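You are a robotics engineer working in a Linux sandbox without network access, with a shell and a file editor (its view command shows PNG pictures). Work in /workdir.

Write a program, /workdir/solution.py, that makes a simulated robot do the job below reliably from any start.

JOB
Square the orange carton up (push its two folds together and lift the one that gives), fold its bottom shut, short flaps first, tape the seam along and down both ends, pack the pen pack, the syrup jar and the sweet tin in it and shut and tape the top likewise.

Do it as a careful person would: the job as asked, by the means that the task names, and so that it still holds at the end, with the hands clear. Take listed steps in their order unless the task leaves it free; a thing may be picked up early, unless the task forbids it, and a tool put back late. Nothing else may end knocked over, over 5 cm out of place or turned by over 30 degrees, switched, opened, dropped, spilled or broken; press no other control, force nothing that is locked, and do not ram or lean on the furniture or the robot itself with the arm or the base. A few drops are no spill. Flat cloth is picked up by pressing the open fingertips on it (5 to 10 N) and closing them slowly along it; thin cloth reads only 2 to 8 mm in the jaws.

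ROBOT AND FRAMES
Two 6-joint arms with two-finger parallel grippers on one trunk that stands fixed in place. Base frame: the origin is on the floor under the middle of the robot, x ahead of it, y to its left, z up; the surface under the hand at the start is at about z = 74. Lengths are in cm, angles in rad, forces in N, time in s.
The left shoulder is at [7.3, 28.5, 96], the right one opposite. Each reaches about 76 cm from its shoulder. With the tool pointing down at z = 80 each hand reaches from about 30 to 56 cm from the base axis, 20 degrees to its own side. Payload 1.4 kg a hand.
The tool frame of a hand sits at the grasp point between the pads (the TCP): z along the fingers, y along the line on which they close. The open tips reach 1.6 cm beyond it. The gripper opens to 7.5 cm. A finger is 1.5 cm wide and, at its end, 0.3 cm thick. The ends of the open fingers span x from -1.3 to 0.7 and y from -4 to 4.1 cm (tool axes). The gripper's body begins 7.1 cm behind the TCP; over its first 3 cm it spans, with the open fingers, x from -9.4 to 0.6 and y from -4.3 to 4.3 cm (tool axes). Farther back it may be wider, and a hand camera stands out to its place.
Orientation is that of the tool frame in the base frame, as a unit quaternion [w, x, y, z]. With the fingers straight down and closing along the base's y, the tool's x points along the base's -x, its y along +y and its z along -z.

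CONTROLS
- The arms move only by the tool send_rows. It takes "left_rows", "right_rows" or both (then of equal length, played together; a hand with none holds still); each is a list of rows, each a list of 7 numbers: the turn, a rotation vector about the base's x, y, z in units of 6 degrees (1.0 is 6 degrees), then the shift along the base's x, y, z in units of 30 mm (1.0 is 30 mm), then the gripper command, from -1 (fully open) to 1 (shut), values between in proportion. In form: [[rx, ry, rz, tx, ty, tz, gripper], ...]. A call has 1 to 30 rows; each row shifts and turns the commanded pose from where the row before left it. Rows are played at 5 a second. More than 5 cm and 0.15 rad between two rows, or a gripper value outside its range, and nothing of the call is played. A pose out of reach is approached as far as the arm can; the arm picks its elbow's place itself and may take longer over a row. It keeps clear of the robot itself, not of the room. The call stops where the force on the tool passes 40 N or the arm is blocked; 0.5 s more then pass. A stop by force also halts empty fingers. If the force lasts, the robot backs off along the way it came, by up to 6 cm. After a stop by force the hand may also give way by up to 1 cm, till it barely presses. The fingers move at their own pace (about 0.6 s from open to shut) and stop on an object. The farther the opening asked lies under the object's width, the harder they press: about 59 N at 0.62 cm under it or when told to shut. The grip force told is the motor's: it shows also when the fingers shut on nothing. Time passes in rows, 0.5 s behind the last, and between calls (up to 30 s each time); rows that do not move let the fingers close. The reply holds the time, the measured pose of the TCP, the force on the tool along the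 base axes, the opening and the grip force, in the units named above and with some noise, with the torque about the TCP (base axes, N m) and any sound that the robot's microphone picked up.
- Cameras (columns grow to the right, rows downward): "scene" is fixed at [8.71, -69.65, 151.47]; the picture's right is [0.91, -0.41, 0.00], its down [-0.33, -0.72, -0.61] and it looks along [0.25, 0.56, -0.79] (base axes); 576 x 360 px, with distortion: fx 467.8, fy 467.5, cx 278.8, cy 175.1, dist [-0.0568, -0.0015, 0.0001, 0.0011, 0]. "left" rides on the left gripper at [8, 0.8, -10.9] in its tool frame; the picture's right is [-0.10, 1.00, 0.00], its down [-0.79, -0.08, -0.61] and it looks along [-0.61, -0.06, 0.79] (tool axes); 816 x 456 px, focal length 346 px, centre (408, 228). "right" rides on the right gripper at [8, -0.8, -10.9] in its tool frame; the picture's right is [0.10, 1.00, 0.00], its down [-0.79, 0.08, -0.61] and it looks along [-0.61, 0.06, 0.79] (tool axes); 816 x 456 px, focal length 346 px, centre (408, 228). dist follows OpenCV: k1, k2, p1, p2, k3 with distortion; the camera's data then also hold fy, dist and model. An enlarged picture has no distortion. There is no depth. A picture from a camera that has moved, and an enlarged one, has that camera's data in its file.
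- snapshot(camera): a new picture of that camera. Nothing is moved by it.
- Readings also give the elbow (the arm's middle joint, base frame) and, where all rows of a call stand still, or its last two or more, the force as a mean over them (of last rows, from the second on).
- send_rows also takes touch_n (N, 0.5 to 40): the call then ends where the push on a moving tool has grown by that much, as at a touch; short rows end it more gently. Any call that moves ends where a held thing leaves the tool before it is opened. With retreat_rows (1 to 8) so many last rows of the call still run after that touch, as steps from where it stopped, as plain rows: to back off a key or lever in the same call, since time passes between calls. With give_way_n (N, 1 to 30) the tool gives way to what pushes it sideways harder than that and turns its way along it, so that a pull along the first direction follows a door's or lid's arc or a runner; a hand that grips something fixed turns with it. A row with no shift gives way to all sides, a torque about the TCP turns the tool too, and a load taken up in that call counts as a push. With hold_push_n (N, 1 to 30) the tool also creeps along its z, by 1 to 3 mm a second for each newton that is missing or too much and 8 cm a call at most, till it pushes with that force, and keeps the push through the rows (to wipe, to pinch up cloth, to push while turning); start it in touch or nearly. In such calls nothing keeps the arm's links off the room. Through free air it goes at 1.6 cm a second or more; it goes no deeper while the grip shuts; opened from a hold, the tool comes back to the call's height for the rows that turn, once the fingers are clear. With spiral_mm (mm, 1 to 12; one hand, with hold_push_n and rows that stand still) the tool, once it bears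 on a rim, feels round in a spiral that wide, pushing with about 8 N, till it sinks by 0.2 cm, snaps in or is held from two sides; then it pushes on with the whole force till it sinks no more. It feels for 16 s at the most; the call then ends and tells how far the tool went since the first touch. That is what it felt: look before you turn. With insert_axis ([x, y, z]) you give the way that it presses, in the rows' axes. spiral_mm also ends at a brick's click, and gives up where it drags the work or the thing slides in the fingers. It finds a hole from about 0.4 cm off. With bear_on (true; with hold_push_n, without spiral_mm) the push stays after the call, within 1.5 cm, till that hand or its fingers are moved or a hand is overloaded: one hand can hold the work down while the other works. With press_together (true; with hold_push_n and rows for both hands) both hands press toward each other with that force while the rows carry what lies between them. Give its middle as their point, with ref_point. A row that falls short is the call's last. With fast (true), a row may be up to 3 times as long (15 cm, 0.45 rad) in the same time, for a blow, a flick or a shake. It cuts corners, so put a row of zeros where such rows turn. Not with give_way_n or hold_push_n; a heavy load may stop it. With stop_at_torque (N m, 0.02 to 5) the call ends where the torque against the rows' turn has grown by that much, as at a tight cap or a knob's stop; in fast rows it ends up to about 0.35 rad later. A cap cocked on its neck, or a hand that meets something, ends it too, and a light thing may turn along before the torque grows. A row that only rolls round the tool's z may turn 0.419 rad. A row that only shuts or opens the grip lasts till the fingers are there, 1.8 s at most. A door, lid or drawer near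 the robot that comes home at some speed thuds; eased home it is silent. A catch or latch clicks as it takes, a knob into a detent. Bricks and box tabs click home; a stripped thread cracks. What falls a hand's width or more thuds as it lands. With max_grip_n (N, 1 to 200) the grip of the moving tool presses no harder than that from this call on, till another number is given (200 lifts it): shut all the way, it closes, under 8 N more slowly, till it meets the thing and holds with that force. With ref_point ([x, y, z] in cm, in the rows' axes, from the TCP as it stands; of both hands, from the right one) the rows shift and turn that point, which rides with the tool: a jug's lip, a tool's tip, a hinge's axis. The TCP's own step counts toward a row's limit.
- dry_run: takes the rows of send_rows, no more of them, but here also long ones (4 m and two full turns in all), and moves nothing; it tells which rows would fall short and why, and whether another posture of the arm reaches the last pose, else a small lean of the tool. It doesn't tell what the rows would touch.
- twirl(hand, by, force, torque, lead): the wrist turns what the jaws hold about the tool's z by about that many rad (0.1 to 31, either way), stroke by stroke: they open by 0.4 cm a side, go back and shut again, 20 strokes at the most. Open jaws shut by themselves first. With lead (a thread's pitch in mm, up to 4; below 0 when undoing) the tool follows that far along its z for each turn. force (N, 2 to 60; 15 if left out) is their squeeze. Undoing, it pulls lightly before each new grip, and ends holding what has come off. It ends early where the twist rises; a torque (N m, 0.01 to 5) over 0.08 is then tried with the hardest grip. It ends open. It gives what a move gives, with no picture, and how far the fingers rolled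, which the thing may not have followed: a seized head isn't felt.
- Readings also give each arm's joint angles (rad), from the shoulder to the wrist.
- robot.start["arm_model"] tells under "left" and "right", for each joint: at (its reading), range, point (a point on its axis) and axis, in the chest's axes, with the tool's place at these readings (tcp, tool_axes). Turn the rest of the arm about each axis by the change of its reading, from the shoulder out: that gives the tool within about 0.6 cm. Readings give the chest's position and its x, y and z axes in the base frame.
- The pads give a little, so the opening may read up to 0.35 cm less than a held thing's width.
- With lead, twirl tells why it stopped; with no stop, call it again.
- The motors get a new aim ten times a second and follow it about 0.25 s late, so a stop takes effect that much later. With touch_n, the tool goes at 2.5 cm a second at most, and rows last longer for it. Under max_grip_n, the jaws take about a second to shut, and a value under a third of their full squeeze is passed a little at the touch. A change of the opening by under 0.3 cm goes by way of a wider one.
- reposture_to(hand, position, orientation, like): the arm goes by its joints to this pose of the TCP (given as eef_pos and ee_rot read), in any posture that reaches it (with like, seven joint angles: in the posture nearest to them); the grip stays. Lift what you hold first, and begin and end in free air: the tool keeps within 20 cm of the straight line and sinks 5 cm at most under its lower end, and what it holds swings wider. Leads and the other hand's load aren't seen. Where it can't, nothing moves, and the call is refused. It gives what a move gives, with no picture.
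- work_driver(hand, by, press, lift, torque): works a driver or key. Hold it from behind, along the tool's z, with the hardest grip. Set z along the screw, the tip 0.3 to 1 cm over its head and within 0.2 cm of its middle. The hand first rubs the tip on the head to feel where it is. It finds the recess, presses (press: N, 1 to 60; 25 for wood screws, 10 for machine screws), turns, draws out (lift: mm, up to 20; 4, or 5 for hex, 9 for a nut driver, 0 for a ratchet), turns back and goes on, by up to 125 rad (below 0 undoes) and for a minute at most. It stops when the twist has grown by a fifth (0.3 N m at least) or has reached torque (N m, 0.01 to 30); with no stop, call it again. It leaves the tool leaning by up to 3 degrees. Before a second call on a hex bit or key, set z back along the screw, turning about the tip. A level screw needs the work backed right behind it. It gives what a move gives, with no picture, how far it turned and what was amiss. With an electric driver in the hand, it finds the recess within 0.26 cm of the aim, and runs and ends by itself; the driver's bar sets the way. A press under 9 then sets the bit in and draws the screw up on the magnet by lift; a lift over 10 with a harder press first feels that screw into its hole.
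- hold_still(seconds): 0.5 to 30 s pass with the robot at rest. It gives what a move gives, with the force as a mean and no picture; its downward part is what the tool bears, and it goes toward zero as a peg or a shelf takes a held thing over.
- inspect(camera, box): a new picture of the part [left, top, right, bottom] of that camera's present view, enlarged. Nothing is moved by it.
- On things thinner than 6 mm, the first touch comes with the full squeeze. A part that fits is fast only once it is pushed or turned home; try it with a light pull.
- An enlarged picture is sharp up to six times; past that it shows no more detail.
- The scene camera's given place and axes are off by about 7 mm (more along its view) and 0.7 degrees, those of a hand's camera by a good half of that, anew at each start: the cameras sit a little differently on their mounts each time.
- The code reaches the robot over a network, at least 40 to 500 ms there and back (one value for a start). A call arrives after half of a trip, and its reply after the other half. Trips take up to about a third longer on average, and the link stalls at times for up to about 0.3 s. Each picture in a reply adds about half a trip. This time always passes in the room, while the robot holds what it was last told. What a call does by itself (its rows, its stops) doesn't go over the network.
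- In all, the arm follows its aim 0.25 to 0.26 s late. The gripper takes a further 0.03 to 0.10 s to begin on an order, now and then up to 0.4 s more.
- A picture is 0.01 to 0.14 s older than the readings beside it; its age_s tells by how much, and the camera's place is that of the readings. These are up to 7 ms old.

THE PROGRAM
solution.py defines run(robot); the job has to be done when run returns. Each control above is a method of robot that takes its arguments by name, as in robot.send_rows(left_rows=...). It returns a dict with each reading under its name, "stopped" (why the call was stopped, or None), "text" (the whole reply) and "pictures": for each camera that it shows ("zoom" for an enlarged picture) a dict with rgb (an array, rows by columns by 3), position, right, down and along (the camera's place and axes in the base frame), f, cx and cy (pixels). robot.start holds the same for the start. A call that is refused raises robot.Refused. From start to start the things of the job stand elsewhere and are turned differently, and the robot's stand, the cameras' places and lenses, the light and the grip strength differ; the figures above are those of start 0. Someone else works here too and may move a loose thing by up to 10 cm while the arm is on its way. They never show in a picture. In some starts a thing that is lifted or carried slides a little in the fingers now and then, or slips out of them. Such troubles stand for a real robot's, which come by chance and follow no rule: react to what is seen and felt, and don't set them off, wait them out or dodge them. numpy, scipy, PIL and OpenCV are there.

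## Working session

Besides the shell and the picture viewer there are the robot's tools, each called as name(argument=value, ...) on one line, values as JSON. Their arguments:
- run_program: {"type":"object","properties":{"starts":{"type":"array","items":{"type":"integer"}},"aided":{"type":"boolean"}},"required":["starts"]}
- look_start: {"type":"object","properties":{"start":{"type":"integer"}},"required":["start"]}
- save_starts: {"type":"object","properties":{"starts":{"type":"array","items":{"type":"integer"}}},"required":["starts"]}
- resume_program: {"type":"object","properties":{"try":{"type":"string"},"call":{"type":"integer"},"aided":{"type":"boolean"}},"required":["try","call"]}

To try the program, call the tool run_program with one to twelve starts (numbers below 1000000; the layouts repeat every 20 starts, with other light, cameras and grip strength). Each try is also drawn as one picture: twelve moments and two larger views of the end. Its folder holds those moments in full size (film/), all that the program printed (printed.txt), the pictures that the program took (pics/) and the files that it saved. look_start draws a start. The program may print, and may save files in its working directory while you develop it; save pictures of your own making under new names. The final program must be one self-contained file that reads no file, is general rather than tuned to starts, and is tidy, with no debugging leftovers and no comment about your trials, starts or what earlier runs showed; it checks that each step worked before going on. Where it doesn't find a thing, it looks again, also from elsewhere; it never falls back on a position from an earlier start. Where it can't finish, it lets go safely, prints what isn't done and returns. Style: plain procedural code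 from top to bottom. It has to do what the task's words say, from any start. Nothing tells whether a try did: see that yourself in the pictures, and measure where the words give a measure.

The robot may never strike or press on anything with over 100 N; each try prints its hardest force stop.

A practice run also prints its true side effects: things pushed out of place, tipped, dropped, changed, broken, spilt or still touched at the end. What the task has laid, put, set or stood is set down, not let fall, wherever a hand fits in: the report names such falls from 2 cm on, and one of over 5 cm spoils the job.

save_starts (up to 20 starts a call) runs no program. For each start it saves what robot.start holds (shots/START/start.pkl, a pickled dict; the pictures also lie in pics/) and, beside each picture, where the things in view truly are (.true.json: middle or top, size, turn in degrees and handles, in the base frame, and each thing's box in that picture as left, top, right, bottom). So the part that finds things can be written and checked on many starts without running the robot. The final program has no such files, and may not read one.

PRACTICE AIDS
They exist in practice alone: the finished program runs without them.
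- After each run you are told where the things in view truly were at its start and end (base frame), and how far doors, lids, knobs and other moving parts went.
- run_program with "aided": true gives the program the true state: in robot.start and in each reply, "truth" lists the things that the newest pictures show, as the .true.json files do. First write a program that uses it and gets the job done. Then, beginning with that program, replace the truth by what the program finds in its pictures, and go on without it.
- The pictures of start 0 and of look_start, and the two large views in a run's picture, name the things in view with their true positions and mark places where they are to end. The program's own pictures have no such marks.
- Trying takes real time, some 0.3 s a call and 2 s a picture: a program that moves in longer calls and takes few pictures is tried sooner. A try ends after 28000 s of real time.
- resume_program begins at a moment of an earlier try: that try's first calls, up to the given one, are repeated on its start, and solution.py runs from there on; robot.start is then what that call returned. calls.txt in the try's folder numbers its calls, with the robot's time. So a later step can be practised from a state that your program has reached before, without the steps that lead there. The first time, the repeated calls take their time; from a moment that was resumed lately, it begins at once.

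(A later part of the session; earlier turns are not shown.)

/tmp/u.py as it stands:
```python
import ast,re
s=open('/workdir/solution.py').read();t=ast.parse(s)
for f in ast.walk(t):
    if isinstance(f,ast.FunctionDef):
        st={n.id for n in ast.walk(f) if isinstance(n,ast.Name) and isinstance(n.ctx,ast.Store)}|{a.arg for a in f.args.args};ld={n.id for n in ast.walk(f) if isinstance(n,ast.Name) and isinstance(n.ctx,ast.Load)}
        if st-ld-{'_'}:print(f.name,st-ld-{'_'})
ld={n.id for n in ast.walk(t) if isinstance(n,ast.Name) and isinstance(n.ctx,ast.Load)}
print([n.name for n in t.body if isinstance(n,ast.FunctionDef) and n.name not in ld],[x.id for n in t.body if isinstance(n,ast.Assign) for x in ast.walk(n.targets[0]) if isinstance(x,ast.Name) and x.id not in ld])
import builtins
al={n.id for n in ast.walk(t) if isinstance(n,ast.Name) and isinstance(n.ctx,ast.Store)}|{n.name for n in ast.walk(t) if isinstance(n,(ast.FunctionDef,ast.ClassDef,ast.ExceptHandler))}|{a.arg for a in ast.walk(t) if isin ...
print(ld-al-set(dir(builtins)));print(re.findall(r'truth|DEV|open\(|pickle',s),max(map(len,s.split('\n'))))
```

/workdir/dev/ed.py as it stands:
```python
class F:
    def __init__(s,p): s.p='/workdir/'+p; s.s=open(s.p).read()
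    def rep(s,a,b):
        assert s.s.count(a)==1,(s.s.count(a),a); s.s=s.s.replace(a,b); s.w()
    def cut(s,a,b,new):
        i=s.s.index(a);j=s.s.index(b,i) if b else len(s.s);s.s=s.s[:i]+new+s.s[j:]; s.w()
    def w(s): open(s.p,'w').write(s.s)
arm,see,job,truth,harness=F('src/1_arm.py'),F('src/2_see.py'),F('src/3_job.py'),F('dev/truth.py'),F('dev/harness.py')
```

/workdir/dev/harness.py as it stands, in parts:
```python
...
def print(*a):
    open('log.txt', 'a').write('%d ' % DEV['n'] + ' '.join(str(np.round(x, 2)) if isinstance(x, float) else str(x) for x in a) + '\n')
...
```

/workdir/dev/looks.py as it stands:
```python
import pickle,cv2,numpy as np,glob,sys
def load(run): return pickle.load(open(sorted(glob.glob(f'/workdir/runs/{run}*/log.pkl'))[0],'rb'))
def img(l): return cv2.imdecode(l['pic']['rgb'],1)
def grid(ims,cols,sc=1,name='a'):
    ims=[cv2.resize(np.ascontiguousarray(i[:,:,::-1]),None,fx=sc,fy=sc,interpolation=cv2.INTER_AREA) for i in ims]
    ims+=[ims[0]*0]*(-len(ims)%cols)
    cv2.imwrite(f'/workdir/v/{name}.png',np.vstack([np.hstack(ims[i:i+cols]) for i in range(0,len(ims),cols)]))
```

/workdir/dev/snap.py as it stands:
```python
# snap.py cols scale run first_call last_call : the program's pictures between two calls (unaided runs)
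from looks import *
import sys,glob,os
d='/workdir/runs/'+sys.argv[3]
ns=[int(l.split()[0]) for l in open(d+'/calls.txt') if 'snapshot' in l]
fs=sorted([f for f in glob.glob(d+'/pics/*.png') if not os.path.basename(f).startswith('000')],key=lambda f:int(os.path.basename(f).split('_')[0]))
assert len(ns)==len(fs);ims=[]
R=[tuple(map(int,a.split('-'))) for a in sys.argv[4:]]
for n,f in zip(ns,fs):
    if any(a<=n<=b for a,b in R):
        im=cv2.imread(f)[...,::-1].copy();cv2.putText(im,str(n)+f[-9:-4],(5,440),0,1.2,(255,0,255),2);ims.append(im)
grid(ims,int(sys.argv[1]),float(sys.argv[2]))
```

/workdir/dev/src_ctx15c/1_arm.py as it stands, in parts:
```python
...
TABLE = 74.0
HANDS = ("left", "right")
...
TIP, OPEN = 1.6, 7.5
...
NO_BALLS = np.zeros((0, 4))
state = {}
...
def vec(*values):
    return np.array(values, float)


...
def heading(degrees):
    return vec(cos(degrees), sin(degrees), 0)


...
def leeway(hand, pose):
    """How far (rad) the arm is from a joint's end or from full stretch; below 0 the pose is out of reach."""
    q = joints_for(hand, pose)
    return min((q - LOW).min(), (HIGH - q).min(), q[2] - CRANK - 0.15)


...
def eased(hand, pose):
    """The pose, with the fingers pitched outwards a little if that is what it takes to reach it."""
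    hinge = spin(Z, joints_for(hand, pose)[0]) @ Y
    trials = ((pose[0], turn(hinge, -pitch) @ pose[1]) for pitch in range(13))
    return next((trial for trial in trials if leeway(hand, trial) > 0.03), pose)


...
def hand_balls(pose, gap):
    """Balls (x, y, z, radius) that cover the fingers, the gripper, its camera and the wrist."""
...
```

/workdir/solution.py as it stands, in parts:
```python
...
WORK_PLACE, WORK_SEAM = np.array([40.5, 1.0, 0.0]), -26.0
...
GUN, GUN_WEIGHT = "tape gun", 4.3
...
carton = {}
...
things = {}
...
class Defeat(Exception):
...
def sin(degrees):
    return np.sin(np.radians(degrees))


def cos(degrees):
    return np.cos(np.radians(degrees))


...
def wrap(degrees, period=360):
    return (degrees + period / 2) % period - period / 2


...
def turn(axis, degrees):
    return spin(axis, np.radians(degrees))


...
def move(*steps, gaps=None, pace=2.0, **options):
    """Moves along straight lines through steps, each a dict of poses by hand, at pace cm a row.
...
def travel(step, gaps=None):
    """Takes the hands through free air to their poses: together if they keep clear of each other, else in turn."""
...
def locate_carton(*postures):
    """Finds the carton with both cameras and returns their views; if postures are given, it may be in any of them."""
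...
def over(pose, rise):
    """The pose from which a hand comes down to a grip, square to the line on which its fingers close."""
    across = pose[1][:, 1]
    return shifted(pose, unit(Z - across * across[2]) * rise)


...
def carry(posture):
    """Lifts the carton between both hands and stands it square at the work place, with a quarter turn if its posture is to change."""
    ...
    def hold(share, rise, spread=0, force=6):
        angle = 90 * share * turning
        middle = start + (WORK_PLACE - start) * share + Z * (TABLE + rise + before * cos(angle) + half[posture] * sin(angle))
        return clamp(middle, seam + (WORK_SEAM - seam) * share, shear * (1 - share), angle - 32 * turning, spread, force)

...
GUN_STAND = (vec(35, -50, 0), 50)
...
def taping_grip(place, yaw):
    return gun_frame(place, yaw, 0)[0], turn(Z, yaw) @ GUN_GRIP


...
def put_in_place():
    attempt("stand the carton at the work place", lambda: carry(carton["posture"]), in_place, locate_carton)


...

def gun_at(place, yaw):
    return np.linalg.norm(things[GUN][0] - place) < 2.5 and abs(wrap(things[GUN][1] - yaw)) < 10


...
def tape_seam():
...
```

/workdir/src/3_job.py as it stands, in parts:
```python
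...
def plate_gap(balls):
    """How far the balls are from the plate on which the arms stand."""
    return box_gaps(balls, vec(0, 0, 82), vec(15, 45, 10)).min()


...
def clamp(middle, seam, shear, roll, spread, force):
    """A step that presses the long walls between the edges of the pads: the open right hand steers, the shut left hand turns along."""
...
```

```bash
cd /workdir && sed -n 328,560p src/3_job.py
```

```text
        if span() < width - 0.7:
            break
    else:
        move(*[{**stop(force), **fold(angle, force)} for angle, force in ((10, 6), (0, 3), (0, 0))], pace=0.6)
        raise Trouble("the folds did not give")
    if span() < 33.5:
        raise Trouble("the fold slipped off the fingertips")
    move(*[{**stop(force), **fold(angle, force)} for angle, force in ((45, 8), (60, 6), (75, 4))], {**stop(2, 2.2), **fold(75, 3)}, pace=0.8)
    move({**stop(3, 2.2, 14, 50), **fold(75, 3, 14)}, {**stop(3, 2.2, 13.6, 55), **fold(90, 4, 14)}, {**stop(2, 2.2, 13, 55), **fold(110, 4, 14)}, pace=1)
    move(stop(0, 5, 6, 50), stop(0, 12, 0, 45))
    move(fold(122, 3, 14), fold(137, 3, 14), pace=1)
    call("hold_still", seconds=25)
    move(*[fold(angle, 3, 14) for angle in (125, 110, 95)], fold(80, 0, 14), fold(70, 0, 14, 24), pace=1)
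    carton.update(posture="tube", centre=spot(0, hinge + 9, 0), shear=0)
    locate_carton("flat", "tube")


def clamp(middle, seam, shear, roll, spread, force):
    """A step that presses the long walls between the edges of the pads: the open right hand steers, the shut left hand turns along."""
    across, aim = heading(seam + 90), max(seam, -15)
    reach = heading(seam + 90 - shear) * 7.6 + across * spread
    axes = {"left": turn(heading(aim + 90), 0.4 * roll - 27) @ slant(aim - 90, 58, aim - 90),
            "right": turn(Z, state["skew"]) @ turn(across, roll) @ slant(seam + 90, 58, seam + 90)}
    return {hand: loaded(hand, (middle + reach * side - axes[hand] @ vec(-0.5, 0, TIP), axes[hand]), (unit(reach) * -side * force, middle + reach * side))
            for hand, side in SIDE.items()}


def carry(posture):
    """Lifts the carton between both hands and stands it square at the work place, with a quarter turn if its posture is to change."""
    half = {"tube": 10.85, "inverted": 13.1, "on end": 10.85, "upright": 9.5}
    turning = posture != carton["posture"]
    before = 9.5 if posture == "on end" else half[carton["posture"]]
    start, seam, shear = carton["centre"], carton["seam"], carton["shear"] * (not turning)

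    def hold(share, rise, spread=0, force=6):
        angle = 90 * share * turning
        middle = start + (WORK_PLACE - start) * share + Z * (TABLE + rise + before * cos(angle) + half[posture] * sin(angle))
        return clamp(middle, seam + (WORK_SEAM - seam) * share, shear * (1 - share), angle - 32 * turning, spread, force)

    travel(hold(0, 0, 4.3, 0), gaps={"left": 0, "right": 6.5})
    move(hold(0, 0, 0.3, 0), hold(0, 0), pace=1)
    print("clamp", np.linalg.norm(fingertip("left") - fingertip("right")))
    if abs(np.linalg.norm(fingertip("left") - fingertip("right")) - 15.5) > 1.7:
        raise Trouble("the hands did not close on the carton")
    move(*[hold(share, 2.5) for share in np.linspace(0, 1, 11 if turning else 5)], pace=1.2)
    print("held", np.linalg.norm(fingertip("left") - fingertip("right")))
    move(hold(1, -0.4), hold(1, -0.4, 0.3, 0), hold(1, 0, 4.3, 0), pace=0.8)
    candidates = {carton["posture"], posture}
    carton.update(posture=posture, centre=WORK_PLACE, seam=WORK_SEAM, shear=0)
    if turning and posture == "upright":
        carton.update(dict.fromkeys(WALLS, 0))
    locate_carton(*candidates)
    if not turning:
        state["skew"] = np.clip(state["skew"] + 0.7 * (WORK_SEAM - carton["seam"]), -8, 8)


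def in_place():
    off = carton["centre"] - WORK_PLACE
    return np.linalg.norm(off) < 2.5 and off[0] > -1.7 and abs(carton["seam"] - WORK_SEAM) < 8 and abs(carton["shear"] - 1) < 7


# ---------------------------------------------------------------- folding the flaps

# For each flap: the hand that folds it, and that hand's attitudes, as tool() takes them, while the flap stands and once it lies.
FOLDING = {"near": ("left", vec(-50, 24, -90), vec(-45, 29, -90)), "far": ("right", vec(82, 50, 78), vec(88, 29, 88)),
           "left": ("left", vec(-55, 48, 10), vec(-55, 48, 10)), "right": ("right", vec(90, 42, 90), vec(90, 42, 90))}
# For each flap: where the other hand steadies the carton meanwhile (along, across, over the rim), from where it comes, and its attitude.
STEADYING = {"near": (vec(10.6, 0, 4.6), vec(0, 0, 5.5), (90, 48, 90)), "far": (vec(-6, 8.4, 4.5), vec(0, 0, 5.5), (-15, 32, 0)),
             "left": (vec(0, -8.2, -1.8), vec(0, -3.5, 0), (90, 42, 90)), "right": (vec(0, 8.2, -1.8), vec(0, 3.5, 0), (-55, 48, 10))}
SHORT_FLAPS = ("near", "far")


def flap_point(wall, angle, radius):
    """A point on the middle line of a flap that is folded in by an angle, and the way in which it folds on."""
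    way, distance, drop = WALLS[wall]
    out = heading(carton["seam"] + way)
    hinge = spot(*state["offset"], RIM[carton["posture"]] + drop) + out * distance
    return hinge + (Z * cos(angle) - out * sin(angle)) * radius, -out * cos(angle) - Z * sin(angle)


def on_flap(wall, angle, radius, force=0):
    """A step that puts the fingers on the outside of a flap. Fingers that lean along the far flap meet its edge beside their tips."""
    hand, standing, lying = FOLDING[wall]
    point, inward = flap_point(wall, angle, radius)
    share = np.clip(angle / 50, 0, 1)
    aside = heading(carton["seam"] + 90) * (2.5 - 2 * share) * (wall == "far")
    axes = tool(*standing + (lying - standing) * share)
    return {hand: loaded(hand, tip_at(point + aside + axes[:, 1] * OPEN / 2 * (wall == "near"), axes), (inward * force, point))}


def steadying(wall, push=0, twist=0, away=0):
    """A step in which the other hand bears the push on a flap: it grips a standing flap, or leans on the wall opposite."""
    hand = other(FOLDING[wall][0])
    place, approach, attitude = STEADYING[wall]
    point = spot(*place + approach * away + Z * RIM[carton["posture"]])
    hinge, inward = flap_point(wall, 0, 0)
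    return {hand: loaded(hand, tip_at(point, turn(Z, twist) @ tool(*attitude)), (inward * -push, hinge if wall in SHORT_FLAPS else point))}


def fold_flap(wall):
    """Folds a flap flat, from where it springs half way back. The push follows the flap, and grows only while the flap lags.

    A short flap binds between the long ones unless the carton is square, so the carton is worked to and fro when it does.
    """
    hand = FOLDING[wall][0]
    hinge, inward = flap_point(wall, 0, 0)
    move(on_flap(wall, -35, 6.3), {**steadying(wall), **on_flap(wall, -8, 5)})
    angle, radius, force, twist = -8, 5, 1, 0
    squaring = np.clip(carton["shear"], -6, 6) * (wall == "near")
    for _ in range(26):
        try:
            move({**steadying(wall, min(force * cos(angle + 11), 8), squaring + twist), **on_flap(wall, angle + 11, radius, force)}, pace=1)
        except Trouble:
            if angle < 55:
                raise
        tip = fingertip(hand) - hinge - inward * OPEN / 2 * (wall == "near")
        gain = bearing((tip[2], tip @ inward)) - angle
        angle, radius = angle + gain, np.clip(radius + 0.6 * (5 - np.hypot(tip[2], tip @ inward)), 3.5, 6.2)
        force = np.clip(force + 0.22 * (9.5 - gain), 0, 10 if wall in SHORT_FLAPS else 16)
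        twist = -np.copysign(min(abs(twist) + 3, 9), twist) if wall in SHORT_FLAPS and gain < 4 and (angle > 30 or force > 7) else twist / 2
        DEV.setdefault("fold", []).append(f"{angle:.0f}/{force:.0f}" + "t" * int(abs(twist) > 2))
        if angle > 82:
            break
    print("folded", *DEV.pop("fold"))
    if wall not in SHORT_FLAPS and angle > 70:
        move(*[{**steadying(wall), **on_flap(wall, 92, 5.3, max(force - 2, 8))}] * 15)
    move({**steadying(wall), **on_flap(wall, angle / 2, 5.5)}, on_flap(wall, angle / 2 - 22, 6), on_flap(wall, angle / 2 - 22, 10.5))
    if angle < 75:
        # The far flap folds only if the near one lies flat and braces the carton.
        carton["near"] *= wall != "far"
        raise Trouble(f"the {wall} flap stuck")
    carton[wall] = 48


def crease(wall):
    """Pinches a short flap against the inside of its wall, so that it springs back no farther than flat."""
    hand = FOLDING[wall][0]
    end, side = (1 if wall == "far" else -1), SIDE[hand]
    across = heading(carton["seam"] + 90)

    def inner_finger(inward, rise, force=0, gap=OPEN):
        lean = 1.6 * max(rise - 1, 0)
        axes = turn(across, -10 if wall == "far" else 3 - lean) @ tool(-90 * side, 22 + lean, -90 * side)
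        point = flap_point(wall, 90, inward)[0] + across * 1.4 * side + Z * rise
        return {hand: loaded(hand, tip_at(point + axes[:, 1] * side * end * gap / 2, axes), (Z * -force, point))}

    def depth():
        return flap_point(wall, 0, 0)[0][2] - fingertip(hand)[2]

    travel(inner_finger(3.5, 9.5), gaps={hand: OPEN})
    along, _, view = sighted(hand, 10.6 * end)
    state["offset"] = along, flap_edge(view, end)
    move(*[inner_finger(*at) for at in ((3.5, 5.5), (3.8, 3.3, 1), (4.5, 1.8, 4), (4.7, 0, 5), (4.4, -2, 5), (4, -3.2, 5))], pace=1)
    for _ in range(4):
        if depth() < 2.3:
            print("wiggle", depth())
            move(*[steadying(wall, twist=twist) for twist in (9, -9, 0)], pace=1)
    if depth() < 1.2:
        raise Trouble(f"the fingers did not get down behind the {wall} flap")
    gaps = list(np.linspace(OPEN, 0.6, 12)) + [0.6] * 4
    try:
        move(*[inner_finger(min(gap - 0.3, 4), -3.2, 3, gap) for gap in gaps], gaps={hand: gaps}, max_grip_n=25)
    except Trouble as trouble:
        if "left the tool" not in str(trouble):
            raise
        move(*[inner_finger(0.3, -3.2, 3, 0.6)] * 6, gaps={hand: 0.6})
    squeezing = state["reply"][hand + "_gripper_force"] > 3
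    pinched = depth() > 2 and (0.5 if squeezing else 0.8) < opening(hand) < 4.8
    print("pinched", depth(), opening(hand), state["reply"][hand + "_gripper_force"])
    # A flap that cannot be bent all the way is given time to take its set.
    if pinched and opening(hand) > 1.9:
        call("hold_still", seconds=6 * opening(hand))
    gaps = np.linspace(1, OPEN, 7)
    move(*[inner_finger(min(gap - 0.3, 3.8), -2.7, 1, gap) for gap in gaps], gaps={hand: gaps}, max_grip_n=200)
    move(inner_finger(4.5, 0), inner_finger(4.5, 3), inner_finger(4, 9.5))
    if not pinched:
        raise Trouble(f"the fingers did not pinch the {wall} flap")
    carton[wall] = 90


def shut_flap(wall):
    hand = FOLDING[wall][0]
    helper = other(hand)
    state["offset"] = 0, 0
    travel({**steadying(wall, away=1), **on_flap(wall, -19, 11)}, gaps={hand: OPEN * (wall != "left"), helper: OPEN * (wall != "right")})
    if wall in SHORT_FLAPS:
        move(steadying(wall))
        set_fingers(helper, 0, 45)
        if not 0.12 < opening(helper) < 0.6:
            raise Trouble("the steadying hand missed its flap")
        along, across, _ = sighted(hand, 10.6 * cos(WALLS[wall][0]))
        state["offset"] = along, (np.clip(across, -1.2, 1.2) + 0.6) * (wall == "far")
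    if wall == "far":
        set_fingers(hand, 0)
    fold_flap(wall)
    if wall in SHORT_FLAPS:
        crease(wall)
        move(*[steadying(wall, twist=twist) for twist in (5, -5, 0)], pace=1)
        set_fingers(helper, OPEN)
    move(steadying(wall, away=1))
    locate_carton()


# ---------------------------------------------------------------- taping

# Where the gun is laid so that the right hand can grip it either way round.
GUN_STAND = (vec(35, -50, 0), 50)
# Where the hand has room to lie on its side.
GUN_RIGHTING = [(vec(41, -50, 0), yaw) for yaw in (-100, -165)]
GUN_GRIP = turn(Y, -15) @ down(180)
# The gun is swung between lying and hanging by way of this pose, with its nose low over the table.
GUN_RAISED = (vec(46, -36, 98), turn(Z, 150) @ turn(Y, 55) @ GUN_GRIP)


def taping_grip(place, yaw):
    return gun_frame(place, yaw, 0)[0], turn(Z, yaw) @ GUN_GRIP


def roller(along, rise, tilt, push=0, press=0, across=0):
    """A step that holds the gun's roller over the seam, its handle tilted towards the robot; it pushes along the seam and presses down."""
    axes = turn(Z, carton["seam"]) @ turn(Y, -tilt) @ np.column_stack([-Z, X, -Y])
    point = spot(*state["trim"] + (along, across, RIM[carton["posture"]] + 0.45 + rise))
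    grip = point - axes @ state["roller"]
    force = heading(carton["seam"]) * push - Z * press
    return {"right": loaded("right", (grip, axes @ GUN_GRIP), (Z * GUN_WEIGHT, grip + axes @ GUN_MASS), (force, point))}


def roller_now():
    """Where the readings put the roller: along the seam, across it and over the carton's top."""
    position, axes = measured("right")
    return (position + axes @ GUN_GRIP.T @ state["roller"] - spot(0, 0, RIM[carton["posture"]] + 0.45)) @ turn(Z, carton["seam"])
```

```bash
cd /workdir && cat runs/100_start138/printed.txt | cut -c1-400; grep -n "" runs/100_start138/calls.txt | tail -75 | cut -c1-170; ./py dev/snap.py 4 .42 100_start126 490-556
```

```text
Trouble while trying to tape the seam: stopped in row 17 (right hand): the held thing left the tool; the commanded pose is now the measured one.
Trouble while trying to stand the carton at the work place: row 9 (row 9: the arm would meet the robot's body; short by 0.5 cm and 0.017 rad).
Trouble while trying to stand the carton at the work place: row 9 (row 9: the arm would meet the robot's body; short by 0.5 cm and 0.017 rad).
Trouble while trying to stand the carton at the work place: row 9 (row 9: the arm would meet the robot's body; short by 0.3 cm and 0.017 rad).
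Trouble while trying to stand the carton at the work place: row 1 (row 1: the arm would meet the robot's body; short by 1.0 cm and 0.0 rad).
Trouble while trying to stand the carton at the work place: row 9 (row 9: the arm would meet the robot's body; short by 0.6 cm and 0.017 rad).
Stopped because several tries to stand the carton at the work place failed. Not done: tape its bottom, lay the tape gun aside, tip it on end, stand it upright, pack the goods, fold its top shut, tape its top, put the tape gun back.
252:252 453.1 s reposture_to
253:253 453.9 s reposture_to
254:254 453.9 s snapshot
255:255 454.1 s snapshot
256:256 457.2 s send_rows
257:257 457.2 s snapshot
258:258 460.4 s send_rows
259:259 460.5 s snapshot
260:260 463.7 s send_rows
261:261 463.8 s snapshot
262:262 467.6 s send_rows
263:263 467.7 s snapshot
264:264 469.3 s send_rows
265:265 469.3 s snapshot
266:266 471.5 s send_rows
267:267 472.4 s send_rows
268:268 473.8 s send_rows
269:269 475.4 s send_rows
270:270 479.6 s send_rows
271:271 482.0 s send_rows
272:272 484.0 s send_rows
273:273 485.6 s send_rows
274:274 485.6 s snapshot
275:275 491.9 s send_rows
276:276 492.0 s snapshot
277:277 492.1 s snapshot
278:278 495.4 s send_rows
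279:279 496.5 s send_rows
280:280 497.3 s send_rows
281:281 498.3 s send_rows
282:282 499.1 s send_rows
283:283 501.4 s send_rows
284:284 502.2 s reposture_to
285:285 503.0 s reposture_to
286:286 503.1 s snapshot
287:287 503.2 s snapshot
288:288 506.4 s send_rows
289:289 508.0 s send_rows
290:290 508.8 s send_rows
291:291 509.8 s send_rows
292:292 510.6 s send_rows
293:293 513.0 s send_rows
294:294 513.8 s reposture_to
295:295 514.6 s reposture_to
296:296 514.6 s snapshot
297:297 514.8 s snapshot
298:298 518.0 s send_rows
299:299 519.1 s send_rows
300:300 519.9 s send_rows
301:301 520.9 s send_rows
302:302 521.6 s send_rows
303:303 524.0 s send_rows
304:304 524.8 s reposture_to
305:305 525.6 s reposture_to
306:306 525.7 s snapshot
307:307 525.8 s snapshot
308:308 530.2 s send_rows
309:309 531.0 s send_rows
310:310 532.2 s send_rows
311:311 532.9 s send_rows
312:312 533.9 s send_rows
313:313 534.7 s send_rows
314:314 538.5 s send_rows
315:315 539.3 s reposture_to
316:316 540.1 s reposture_to
317:317 540.2 s snapshot
318:318 540.3 s snapshot
319:319 543.4 s send_rows
320:320 545.2 s send_rows
321:321 546.0 s send_rows
322:322 547.0 s send_rows
323:323 547.7 s send_rows
324:324 550.1 s send_rows
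325:325 550.9 s reposture_to
326:326 551.7 s reposture_to
```

View /workdir/v/a.png

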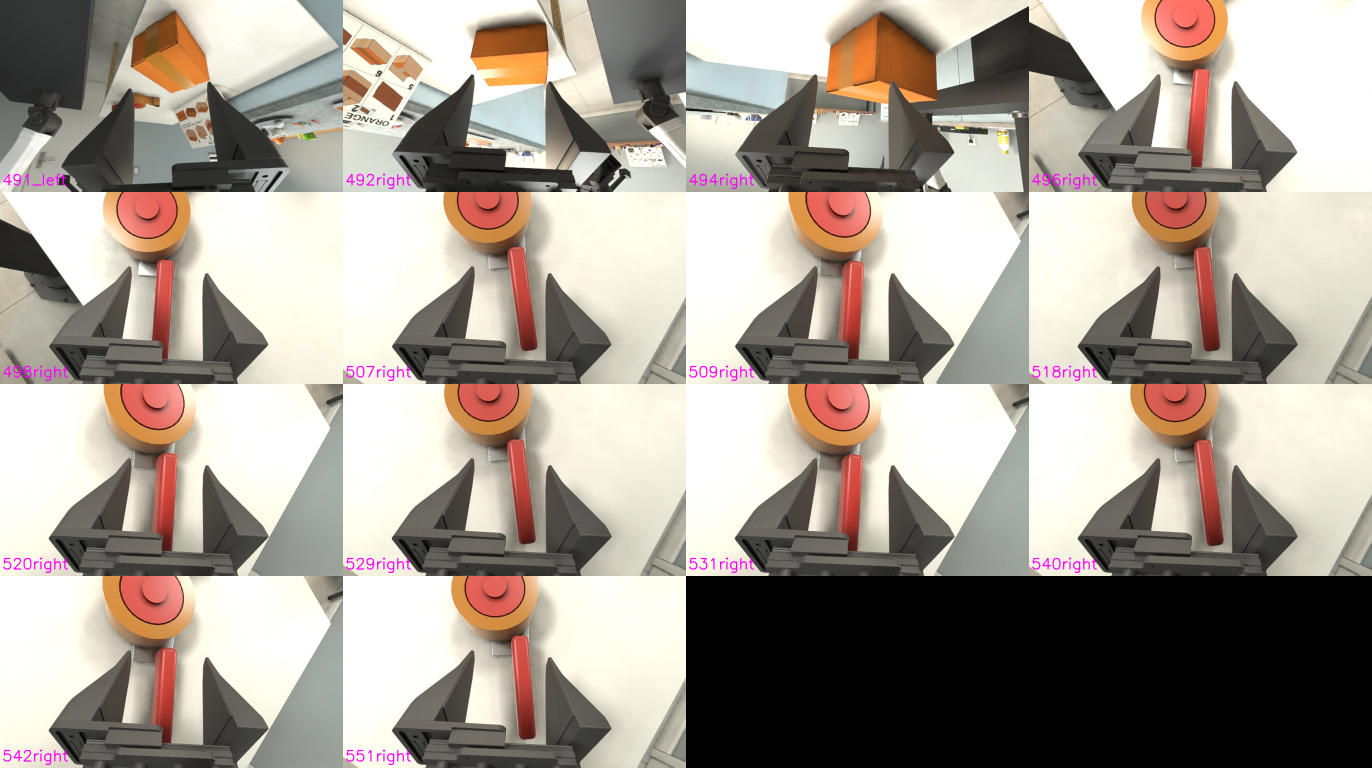

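```bash
cd /workdir && cat > /tmp/a.py <<'E'
from vt import *
state.update(skew=0, gap=dict.fromkeys(HANDS, OPEN), load=dict.fromkeys(HANDS, NO_BALLS))
for c, seam in (((40.5,1),-26), ((38,10.5),-53), ((38,10.5),-40), ((38,0),-53), ((34,0),-26), ((36,-8),-45), ((38,10),10), ((46,10),-53),((46,-8),-70),((36,5),20)):
    for along in (0, 3, 6):
        out=[]
        for skew in (0, 15, 30):
            state["skew"]=skew
            m = vec(*c, TABLE+13.1)+heading(seam)*along
            s = clamp(m, seam, 0, 0, 4.3, 0)
            out.append(" ".join(f"{h[0]} {plate_gap(hand_balls(s[h], OPEN)):5.1f}/{leeway(h, eased(h,s[h])):5.2f}" for h in (HANDS if skew==0 else ("right",))))
        print(c, seam, along, " | ".join(out))
E
./py /tmp/a.py; sed -n 225,257p runs/100_start138/calls.txt | tr '\n' ';'; ./py dev/snap.py 4 .42 100_start138 236-287
```

```text
(40.5, 1) -26 0 l  22.7/ 0.19 r  11.5/ 0.44 | r  12.9/ 0.62 | r  14.1/ 0.54
(40.5, 1) -26 3 l  25.4/ 0.24 r  13.9/ 0.54 | r  15.6/ 0.63 | r  16.8/ 0.53
(40.5, 1) -26 6 l  28.0/ 0.29 r  16.3/ 0.64 | r  18.3/ 0.61 | r  19.5/ 0.53
(38, 10.5) -53 0 l  24.8/ 0.00 r  -0.8/ 0.53 | r   2.0/ 0.48 | r   5.4/ 0.49
(38, 10.5) -53 3 l  26.3/ 0.00 r   1.0/ 0.48 | r   3.8/ 0.44 | r   7.2/ 0.48
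(38, 10.5) -53 6 l  28.0/ 0.11 r   2.8/ 0.43 | r   5.6/ 0.42 | r   9.0/ 0.48
(38, 10.5) -40 0 l  23.0/ 0.00 r   3.4/ 0.46 | r   6.8/ 0.48 | r   8.1/ 0.58
(38, 10.5) -40 3 l  25.2/ 0.00 r   5.7/ 0.46 | r   9.1/ 0.50 | r  10.4/ 0.62
(38, 10.5) -40 6 l  27.2/ 0.00 r   8.0/ 0.47 | r  11.4/ 0.54 | r  12.7/ 0.68
(38, 0) -53 0 l  24.5/ 0.40 r  -0.8/ 0.20 | r   2.0/ 0.19 | r   5.4/ 0.26
(38, 0) -53 3 l  26.2/ 0.48 r   1.0/ 0.18 | r   3.8/ 0.20 | r   7.2/ 0.30
(38, 0) -53 6 l  28.0/ 0.54 r   2.8/ 0.17 | r   5.6/ 0.22 | r   9.0/ 0.35
(34, 0) -26 0 l  16.3/ 0.30 r   5.0/ 0.21 | r   6.4/ 0.37 | r   7.6/ 0.55
(34, 0) -26 3 l  19.0/ 0.34 r   7.7/ 0.30 | r   9.1/ 0.48 | r  10.3/ 0.53
(34, 0) -26 6 l  21.6/ 0.38 r  10.4/ 0.39 | r  11.8/ 0.60 | r  13.0/ 0.53
(36, -8) -45 0 l  21.4/ 0.59 r  -0.3/ 0.04 | r   2.8/ 0.15 | r   5.0/ 0.34
(36, -8) -45 3 l  23.5/ 0.61 r   1.8/ 0.09 | r   5.0/ 0.23 | r   7.1/ 0.45
(36, -8) -45 6 l  25.6/ 0.63 r   3.9/ 0.16 | r   7.1/ 0.34 | r   9.2/ 0.53
(38, 10) 10 0 l   9.4/ 0.43 r  19.4/ 0.56 | r  20.9/ 0.39 | r  23.8/-0.00
(38, 10) 10 3 l  12.0/ 0.49 r  22.3/ 0.56 | r  23.9/ 0.33 | r  31.3/-0.31
(38, 10) 10 6 l  14.8/ 0.49 r  25.3/ 0.55 | r  26.8/ 0.18 | r  33.9/-1.40
(46, 10) -53 0 l  32.6/ 0.00 r   7.2/ 0.68 | r  10.0/ 0.66 | r  13.1/ 0.72
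(46, 10) -53 3 l  34.2/ 0.01 r   9.0/ 0.65 | r  11.8/ 0.65 | r  14.8/ 0.73
(46, 10) -53 6 l  36.0/ 0.11 r  10.8/ 0.63 | r  13.6/ 0.66 | r  16.4/ 0.75
(46, -8) -70 0 l  34.0/ 0.58 r   3.4/ 0.27 | r   5.2/ 0.25 | r   7.9/ 0.30
(46, -8) -70 3 l  35.1/ 0.50 r   4.4/ 0.24 | r   6.3/ 0.24 | r   8.9/ 0.32
(46, -8) -70 6 l  36.1/ 0.22 r   5.5/ 0.22 | r   7.3/ 0.25 | r  10.0/ 0.35
(36, 5) 20 0 l   4.5/ 0.09 r  20.4/ 0.36 | r  21.6/ 0.00 | r  29.3/-0.00
(36, 5) 20 3 l   6.7/ 0.19 r  23.2/ 0.37 | r  26.9/ 0.00 | r  34.8/-1.15
(36, 5) 20 6 l   9.0/ 0.29 r  26.0/ 0.33 | r  33.6/-0.56 | r  36.9/-1.79
225 402.7 s send_rows;226 404.9 s send_rows;227 407.8 s send_rows;228 408.6 s send_rows;229 410.8 s send_rows;230 412.0 s send_rows;231 413.1 s send_rows;232 414.1 s send_rows;233 415.1 s send_rows;234 416.1 s send_rows;235 417.1 s send_rows;236 418.2 s send_rows;237 419.5 s send_rows;238 420.3 s send_rows;239 422.3 s send_rows;240 423.8 s send_rows;241 425.2 s send_rows;242 426.8 s send_rows;243 430.8 s send_rows;244 433.4 s send_rows;245 440.0 s send_rows;246 444.0 s send_rows;247 445.2 s send_rows;248 446.4 s send_rows;249 447.5 s send_rows;250 448.3 s send_rows;251 452.3 s send_rows;252 453.1 s reposture_to;253 453.9 s reposture_to;254 453.9 s snapshot;255 454.1 s snapshot;256 457.2 s send_rows;257 457.2 s snapshot;
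```

View /workdir/v/a.png

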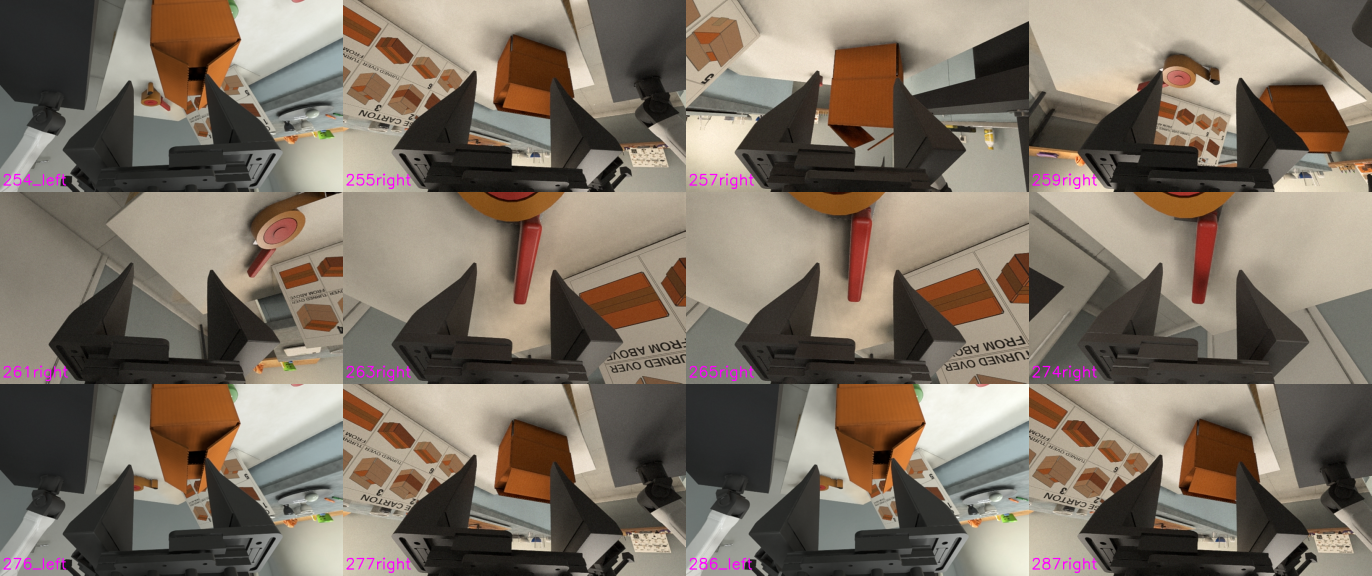

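```bash
cd /workdir && cat > /tmp/e.py <<'E'
from ed import *
job.rep('def clamp(middle, seam, shear, roll, spread, force):', 'def clamp(middle, seam, shear, roll, skew, spread, force):')
job.rep('"right": turn(Z, state["skew"]) @ turn(across', '"right": turn(Z, skew) @ turn(across')
job.rep('''def carry(posture):
    """Lifts the carton between both hands and stands it square at the work place, with a quarter turn if its posture is to change."""
''', '''def carry(posture, askew=0):
    """Lifts the carton between both hands and stands it square at the work place, with a quarter turn if its posture is to change.

    Where the robot's plate leaves the right wrist no room, that hand comes askew and farther out, and the turn has to wait.
    """
''')
job.rep('''        angle = 90 * share * turning
        middle = start + (WORK_PLACE - start) * share + Z * (TABLE + rise + before * cos(angle) + half[posture] * sin(angle))
        return clamp(middle, seam + (WORK_SEAM - seam) * share, shear * (1 - share), angle - 32 * turning, spread, force)

    travel(hold(0, 0, 4.3, 0), gaps={"left": 0, "right": 6.5})
''', '''        angle, way = 90 * share * turning, seam + (WORK_SEAM - seam) * share
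        middle = start + (WORK_PLACE - start) * share + Z * (TABLE + rise + before * cos(angle) + half[posture] * sin(angle))
        return clamp(middle + heading(way) * askew / 15, way, shear * (1 - share), angle - 32 * turning, state["skew"] + askew, spread, force)

    if askew < 45 and plate_gap(hand_balls(hold(0, 0, 4.3, 0)["right"], OPEN)) < 2.5:
        return carry(carton["posture"], askew + 15)
    travel(hold(0, 0, 4.3, 0), gaps={"left": 0, "right": 1.5 if askew else 6.5})
''')
job.rep('move(*[hold(share, 2.5) for share', 'move(*[hold(share, 1 if askew else 2.5) for share')
job.rep('''    if not turning:
        state["skew"]''', '''    if not turning and not askew:
        state["skew"]''')
job.rep('''def gun_at(place, yaw):
    return np.linalg.norm(things[GUN][0] - place) < 2.5 and abs(wrap(things[GUN][1] - yaw)) < 10
''', '''def gun_at(place, yaw):
    return np.linalg.norm(things[GUN][0] - place) < 3 and abs(wrap(things[GUN][1] - yaw)) < 16
''')
E
./py /tmp/e.py && cat > /tmp/a.py <<'E'
from vt import *
state.update(skew=0, gap=dict.fromkeys(HANDS, OPEN), load=dict.fromkeys(HANDS, NO_BALLS))
for c, seam in (((40.5,1),-26), ((38.8,1),-34), ((35.5,-1),-7), ((35,-1),-20)):
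    print(c, seam, [round(plate_gap(hand_balls(clamp(vec(*c, TABLE+h), seam, 0, roll, sk, 4.3, 0)["right"], OPEN)),1) for h in (9.5,13.1) for roll in (0,-32) for sk in (-8,0)])
for d in (-16,-10,0,10,16):
    for off in ((0,0),(3,0),(-3,0),(0,3),(0,-3)):
        p = taping_grip(GUN_STAND[0]+vec(*off,0), GUN_STAND[1]+d)
        print(d, off, round(leeway("right", p),2), round(leeway("right", over(p,6.5)),2), end=" | ")
    print()
E
./py /tmp/a.py; cat mk; ls runs/100_start126; ./mk <<'E'
carton.update(posture="inverted", centre=vec(38,10.5,0), seam=-53, near=90, far=90, left=48, right=48)
for k in range(3):
    state["adrift"].update(HANDS); locate_carton()
print(carton)
put_in_place()
print(carton)
E
tail -20 solution.py
```

```text
(40.5, 1) -26 [np.float64(8.5), np.float64(10.0), np.float64(2.3), np.float64(3.4), np.float64(9.6), np.float64(11.5), np.float64(4.3), np.float64(5.2)]
(38.8, 1) -34 [np.float64(4.2), np.float64(5.6), np.float64(-1.1), np.float64(-0.4), np.float64(4.8), np.float64(6.5), np.float64(1.9), np.float64(2.3)]
(35.5, -1) -7 [np.float64(11.2), np.float64(12.0), np.float64(4.2), np.float64(5.8), np.float64(11.5), np.float64(12.0), np.float64(5.8), np.float64(7.2)]
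(35, -1) -20 [np.float64(5.6), np.float64(7.2), np.float64(0.5), np.float64(1.4), np.float64(6.6), np.float64(8.1), np.float64(2.1), np.float64(2.8)]
-16 (0, 0) 0.35 0.35 | -16 (3, 0) 0.29 0.29 | -16 (-3, 0) 0.43 0.43 | -16 (0, 3) 0.29 0.29 | -16 (0, -3) 0.41 0.41 | 
-10 (0, 0) 0.46 0.46 | -10 (3, 0) 0.4 0.4 | -10 (-3, 0) 0.54 0.54 | -10 (0, 3) 0.4 0.4 | -10 (0, -3) 0.52 0.52 | 
0 (0, 0) 0.64 0.64 | 0 (3, 0) 0.58 0.58 | 0 (-3, 0) 0.71 0.71 | 0 (0, 3) 0.58 0.58 | 0 (0, -3) 0.7 0.67 | 
10 (0, 0) 0.81 0.66 | 10 (3, 0) 0.75 0.63 | 10 (-3, 0) 0.88 0.68 | 10 (0, 3) 0.75 0.71 | 10 (0, -3) 0.79 0.59 | 
16 (0, 0) 0.82 0.61 | 16 (3, 0) 0.78 0.58 | 16 (-3, 0) 0.85 0.64 | 16 (0, 3) 0.85 0.67 | 16 (0, -3) 0.74 0.54 | 
#!/usr/bin/env python3
# mk [run:mark ...]: experiment() from stdin -> solution.py
import sys,glob,pickle,base64,ast,os
res={}
for a in sys.argv[1:]:
    r,k=a.split(':');f=glob.glob('/workdir/runs/%s*/log.pkl'%r)[0]
    m=pickle.load(open(f,'rb'))['marks'][k]
    res[a]=base64.b64encode(m).decode();print(f.split('/')[-2],'resume at call',pickle.loads(m)['n'])
fs=sorted(glob.glob('/workdir/src/*.py'))+['/workdir/dev/harness.py']+['/workdir/dev/watch.py']
s=''.join(open(f).read() for f in fs)+'\nRESUME=%r\n'%res+sys.stdin.read()
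ast.parse(s);open('/workdir/solution.py','w').write(s)
calls.txt
film
film.png
pics
printed.txt
solution.py
        try:
            t = truth_carton(); DEV['looks'][-1]['true'] = {**carton, **t}
            s = f"E{((carton['centre'] - t['centre']) @ turn(Z, t['seam']))[:2]} {carton['seam'] - t['seam']:.0f} {carton['shear'] - t.get('shear', carton['shear']):.0f}" + ''.join(f" {w[0]}{t[w]:.0f}" for w in ('near', 'far') if t.get(w, 0) > 5 and t['left'] < 20)
        except KeyError: pass
    if state['sightings'] == 4: print('cal', *[np.degrees(joint_errors[h][3:]) for h in HANDS])
    print(show(carton) if ok else 'NO CARTON', DEV['share'], s); return ok
def match_thing(view, name, *a):
    sh = _mt(view, name, *a); ok = sh >= a[0]; s = ''; DEV['looks'][-1]['name'] = name
    if ok and name in DEV['truth']:
        t = DEV['truth'][name]; c = vec(*t['handles'][0][:2], 0) + heading(t['yaw']) * 3.7 if name == GUN else vec(*t['centre'][:2], 0); s = f"E{np.linalg.norm(things[name][0] - c):.1f}"
    if name in DEV['truth'] and DEV['truth'][name].get('tilt', 0) > 5: t = DEV['truth'][name]; s += f" T{t['tilt']}" + f" {t['centre']} {t['yaw']}" * (not ok)
    print(name[-3:] if name != 'pen pack' else 'pen', *(['%.0f,%.0f' % tuple(things[name][0][:2]) + (',%.0f' % things[name][1]) * (MODELS.get(name,(0,0,360))[2] > 10)] if ok else ['NOT']), DEV['share'][1:], s); return sh

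RESUME={}
carton.update(posture="inverted", centre=vec(38,10.5,0), seam=-53, near=90, far=90, left=48, right=48)
for k in range(3):
    state["adrift"].update(HANDS); locate_carton()
print(carton)
put_in_place()
print(carton)
```

```bash
cd /workdir && cat > /tmp/e.py <<'E'
from ed import *
job.rep('''OPEN)) < 2.5:
        return carry(carton["posture"], askew + 15)''', '''OPEN)) < (0.5 if turning else 2.5):
        return carry(carton["posture"], 0 if turning else askew + 15)''')
job.rep("no room, that hand comes askew and farther out, and the turn has to wait.", "no room, the turn has to wait, and if need be that hand comes askew and farther out.")
E
./py /tmp/e.py; ./mk <<'E'
def experiment():
    carton.update(posture="inverted", centre=vec(38,10.5,0), seam=-53, near=90, far=90, left=48, right=48)
    for k in range(3):
        state["adrift"].update(HANDS); locate_carton()
    put_in_place()
    print(carton)
    tape_seam()
E
grep -n "experiment" solution.py
```

```text
1820:        experiment()
1868:def experiment():
```

resume_program(try="100_start138", call=285, aided=true)

```text
start 138: the program ran to its end; ended at 670 s after 93 calls; force stops 0; side effects: none; picture: runs/101_start138/film.png
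truly, at the start (base frame, cm): orange carton middle [33.8, -3.1, 74.2], turned -76.0 degrees; pen pack middle [52.5, 2.1, 75.1], turned -57.0 degrees; orange carton inside top [29.0, -4.3, 81.8], turned -76.0 degrees; syrup jar middle [55.7, 31.8, 75.9], turned -92.0 degrees; sweet tin middle [44.6, 18.7, 75.4], turned 117.0 degrees; orange carton back wall middle [37.5, -17.7, 75.1], turned to 178.0 degrees (shut 90.0, open 0.0); orange carton back bottom flap middle [28.4, -20.0, 75.1], turned to 0.0 degrees (shut 90.0, open 0.0); orange carton front bottom flap middle [24.7, -5.4, 74.2], turned to 0.0 degrees (shut 90.0, open 0.0); orange carton left wall middle [33.1, -0.2, 74.8], turned to 2.0 degrees (shut 90.0, open 0.0); orange carton left bottom flap middle [24.3, -2.4, 74.8], turned to 0.0 degrees (shut 90.0, open 0.0); orange carton right wall middle [38.2, -20.6, 74.4], turned to 2.0 degrees (shut 90.0, open 0.0); orange carton right bottom flap middle [29.5, -22.8, 74.4], turned to -0.0 degrees (shut 90.0, open 0.0); orange carton back top flap middle [46.6, -15.4, 75.1], turned to 0.0 degrees (shut 90.0, open 0.0); orange carton front top flap middle [42.9, -0.8, 74.2], turned to 0.0 degrees (shut 90.0, open 0.0); orange carton left top flap middle [41.8, 2.0, 74.8], turned to 0.0 degrees (shut 90.0, open 0.0); orange carton right top flap middle [46.9, -18.4, 74.4], turned to -0.0 degrees (shut 90.0, open 0.0)
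truly, at the end (base frame, cm): orange carton middle [44.8, 7.6, 87.1], turned 152.0 degrees; orange carton inside top [41.2, 0.8, 92.1], turned 152.0 degrees; syrup jar middle [55.7, 31.8, 75.9], turned -92.0 degrees; sweet tin middle [46.5, 20.5, 75.4], turned 117.0 degrees; orange carton left wall middle [50.4, -4.0, 87.1], turned to 87.5 degrees (shut 90.0, open 0.0); orange carton left bottom flap middle [47.1, -2.1, 92.1], turned to 93.1 degrees (shut 90.0, open 0.0); orange carton left top flap middle [50.4, -4.0, 78.2], turned to 0.0 degrees (shut 90.0, open 0.0); orange carton back wall middle [37.1, -5.7, 87.1], turned to 92.5 degrees (shut 90.0, open 0.0); orange carton back bottom flap middle [38.9, -2.3, 92.7], turned to 90.2 degrees (shut 90.0, open 0.0); orange carton back top flap middle [37.1, -5.6, 77.8], turned to 1.0 degrees (shut 90.0, open 0.0); orange carton front bottom flap middle [43.0, 4.3, 92.7], turned to 90.4 degrees (shut 90.0, open 0.0); orange carton right bottom flap middle [34.8, 4.0, 92.2], turned to 91.3 degrees (shut 90.0, open 0.0); orange carton right wall middle [31.5, 5.9, 87.1], turned to 87.5 degrees (shut 90.0, open 0.0); leaflet middle [76.0, -16.7, 87.3], turned -92.0 degrees; orange carton front top flap middle [44.8, 7.6, 77.8], turned to -0.0 degrees (shut 90.0, open 0.0); red tape gun middle [38.9, -43.8, 76.9], turned 50.0 degrees
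truly, parts that move: orange carton back wall turns from 90 (shut) to 0 (open) degrees: 178 at the start, 45 to 178 on the way, 92.5 at the end; orange carton back bottom flap turns from 90 (shut) to 0 (open) degrees: 0 at the start, -1.9 to 90.5 on the way, 90.2 at the end; orange carton front bottom flap turns from 90 (shut) to 0 (open) degrees: 0 at the start, -7.6 to 90.5 on the way, 90.4 at the end; orange carton left wall turns from 90 (shut) to 0 (open) degrees: 2 at the start, 2 to 135 on the way, 87.5 at the end; orange carton left bottom flap turns from 90 (shut) to 0 (open) degrees: 0 at the start, -1.8 to 172 on the way, 93.1 at the end; orange carton right wall turns from 90 (shut) to 0 (open) degrees: 2 at the start, 2 to 135 on the way, 87.5 at the end; orange carton right bottom flap turns from 90 (shut) to 0 (open) degrees: -0 at the start, -0 to 172 on the way, 91.3 at the end; orange carton back top flap turns from 90 (shut) to 0 (open) degrees: 0 at the start, -3.1 to 3.8 on the way, 1 at the end
```

```bash
cd /workdir; cut -c1-200 runs/101_start138/log.txt | head -40; ./mkfinal; python3 /tmp/u.py; cp solution.py dev/final_102.py; mkdir -p dev/src_ctx16; cp src/*.py dev/src_ctx16/; diff dev/final_100.py solution.py; python3 dev/verify.py 100_start122 100_start123 100_start125 100_start126 100_start127 100_start128
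```

```text
5 inv [38.6 11. ] se-55 sh2 fa90 ne90 le53 ri53 in0.96 E[-0.3  0.2] 1 -0
10 inv [38.7 10.8] se-55 sh2 fa90 ne90 le53 ri53 in0.95 E[-0.1  0.2] 1 -0
15 inv [38.7 10.7] se-55 sh2 fa90 ne90 le53 ri53 in0.96 E[-0.   0.1] 1 -0
17 clamp 17.23
17 Trouble while trying to stand the carton at the work place: the hands did not close on the carton.
24 cal [ 0.3 -0.4  2.3] [ 1.3 -0.1 -0.7]
24 inv [40.1 12.2] se-38 sh2 fa90 ne90 le54 ri34 in0.90 E[-0.2  0.1] 0 -0
26 clamp 15.76
27 held 15.76
31 inv [41.2  0.6] se-27 sh2 fa90 ne90 le52 ri54 in0.87 E[ 0.3 -0.1] -0 -1
31 {'far': 90, 'near': 90, 'left': np.float64(51.69844319764295), 'right': np.float64(53.62242730672973), 'posture': 'inverted', 'centre': array([41.2,  0.6,  0. ]), 'seam': np.float64(-27.02424240900
33 gun 36,-50,50 .96 E0.5
36 inv [41.3  1. ] se-27 sh1 fa90 ne90 le53 ri70 in0.90 E[0.2 0.3] 0 -1
38 gun 35,-50,50 .94 E0.3
41 grip tape gun 2.18
43 sight l 0.88 [ 1.6 -0.3  0.2]
48 roller -0.13 0.14 0.955188
55 far wall 0 3 [-0.2  0.4  0. ]
75 top end -12 11 [-0.2  0.8  0.5]
81 near end 14 [-1.  -0.3  0.5] 0
82   ! ['end_strip', 'move', 'move', 'play'] {'heard': 'snap'}
91 inv [41.3  1. ] se-27 sh2 fa90 ne90 le82 ri73 in0.87 E[0.3 0.2] 1 -1
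93 yellower 7777777776 7777776764 888 677
1748 lines
['print(f"Trouble while trying to {what}: {trouble}.")', 'print(f"Stopped because {reason}. Not done: {\', \'.join(what ']
['run'] []
{'Rotation', 'cv2', 'itertools', 'minimize', 'np', 're', 'suppress'}
[] 169
1203c1203
< def clamp(middle, seam, shear, roll, spread, force):
---
> def clamp(middle, seam, shear, roll, skew, spread, force):
1208c1208
<             "right": turn(Z, state["skew"]) @ turn(across, roll) @ slant(seam + 90, 58, seam + 90)}
---
>             "right": turn(Z, skew) @ turn(across, roll) @ slant(seam + 90, 58, seam + 90)}
1213,1214c1213,1217
< def carry(posture):
<     """Lifts the carton between both hands and stands it square at the work place, with a quarter turn if its posture is to change."""
---
> def carry(posture, askew=0):
>     """Lifts the carton between both hands and stands it square at the work place, with a quarter turn if its posture is to change.
> 
>     Where the robot's plate leaves the right wrist no room, the turn has to wait, and if need be that hand comes askew and farther out.
>     """
1221c1224
<         angle = 90 * share * turning
---
>         angle, way = 90 * share * turning, seam + (WORK_SEAM - seam) * share
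1223c1226
<         return clamp(middle, seam + (WORK_SEAM - seam) * share, shear * (1 - share), angle - 32 * turning, spread, force)
---
>         return clamp(middle + heading(way) * askew / 15, way, shear * (1 - share), angle - 32 * turning, state["skew"] + askew, spread, force)
1225c1228,1230
<     travel(hold(0, 0, 4.3, 0), gaps={"left": 0, "right": 6.5})
---
>     if askew < 45 and plate_gap(hand_balls(hold(0, 0, 4.3, 0)["right"], OPEN)) < (0.5 if turning else 2.5):
>         return carry(carton["posture"], 0 if turning else askew + 15)
>     travel(hold(0, 0, 4.3, 0), gaps={"left": 0, "right": 1.5 if askew else 6.5})
1229c1234
<     move(*[hold(share, 2.5) for share in np.linspace(0, 1, 11 if turning else 5)], pace=1.2)
---
>     move(*[hold(share, 1 if askew else 2.5) for share in np.linspace(0, 1, 11 if turning else 5)], pace=1.2)
1236c1241
<     if not turning:
---
>     if not turning and not askew:
1651c1656
<     return np.linalg.norm(things[GUN][0] - place) < 2.5 and abs(wrap(things[GUN][1] - yaw)) < 10
---
>     return np.linalg.norm(things[GUN][0] - place) < 3 and abs(wrap(things[GUN][1] - yaw)) < 16
```

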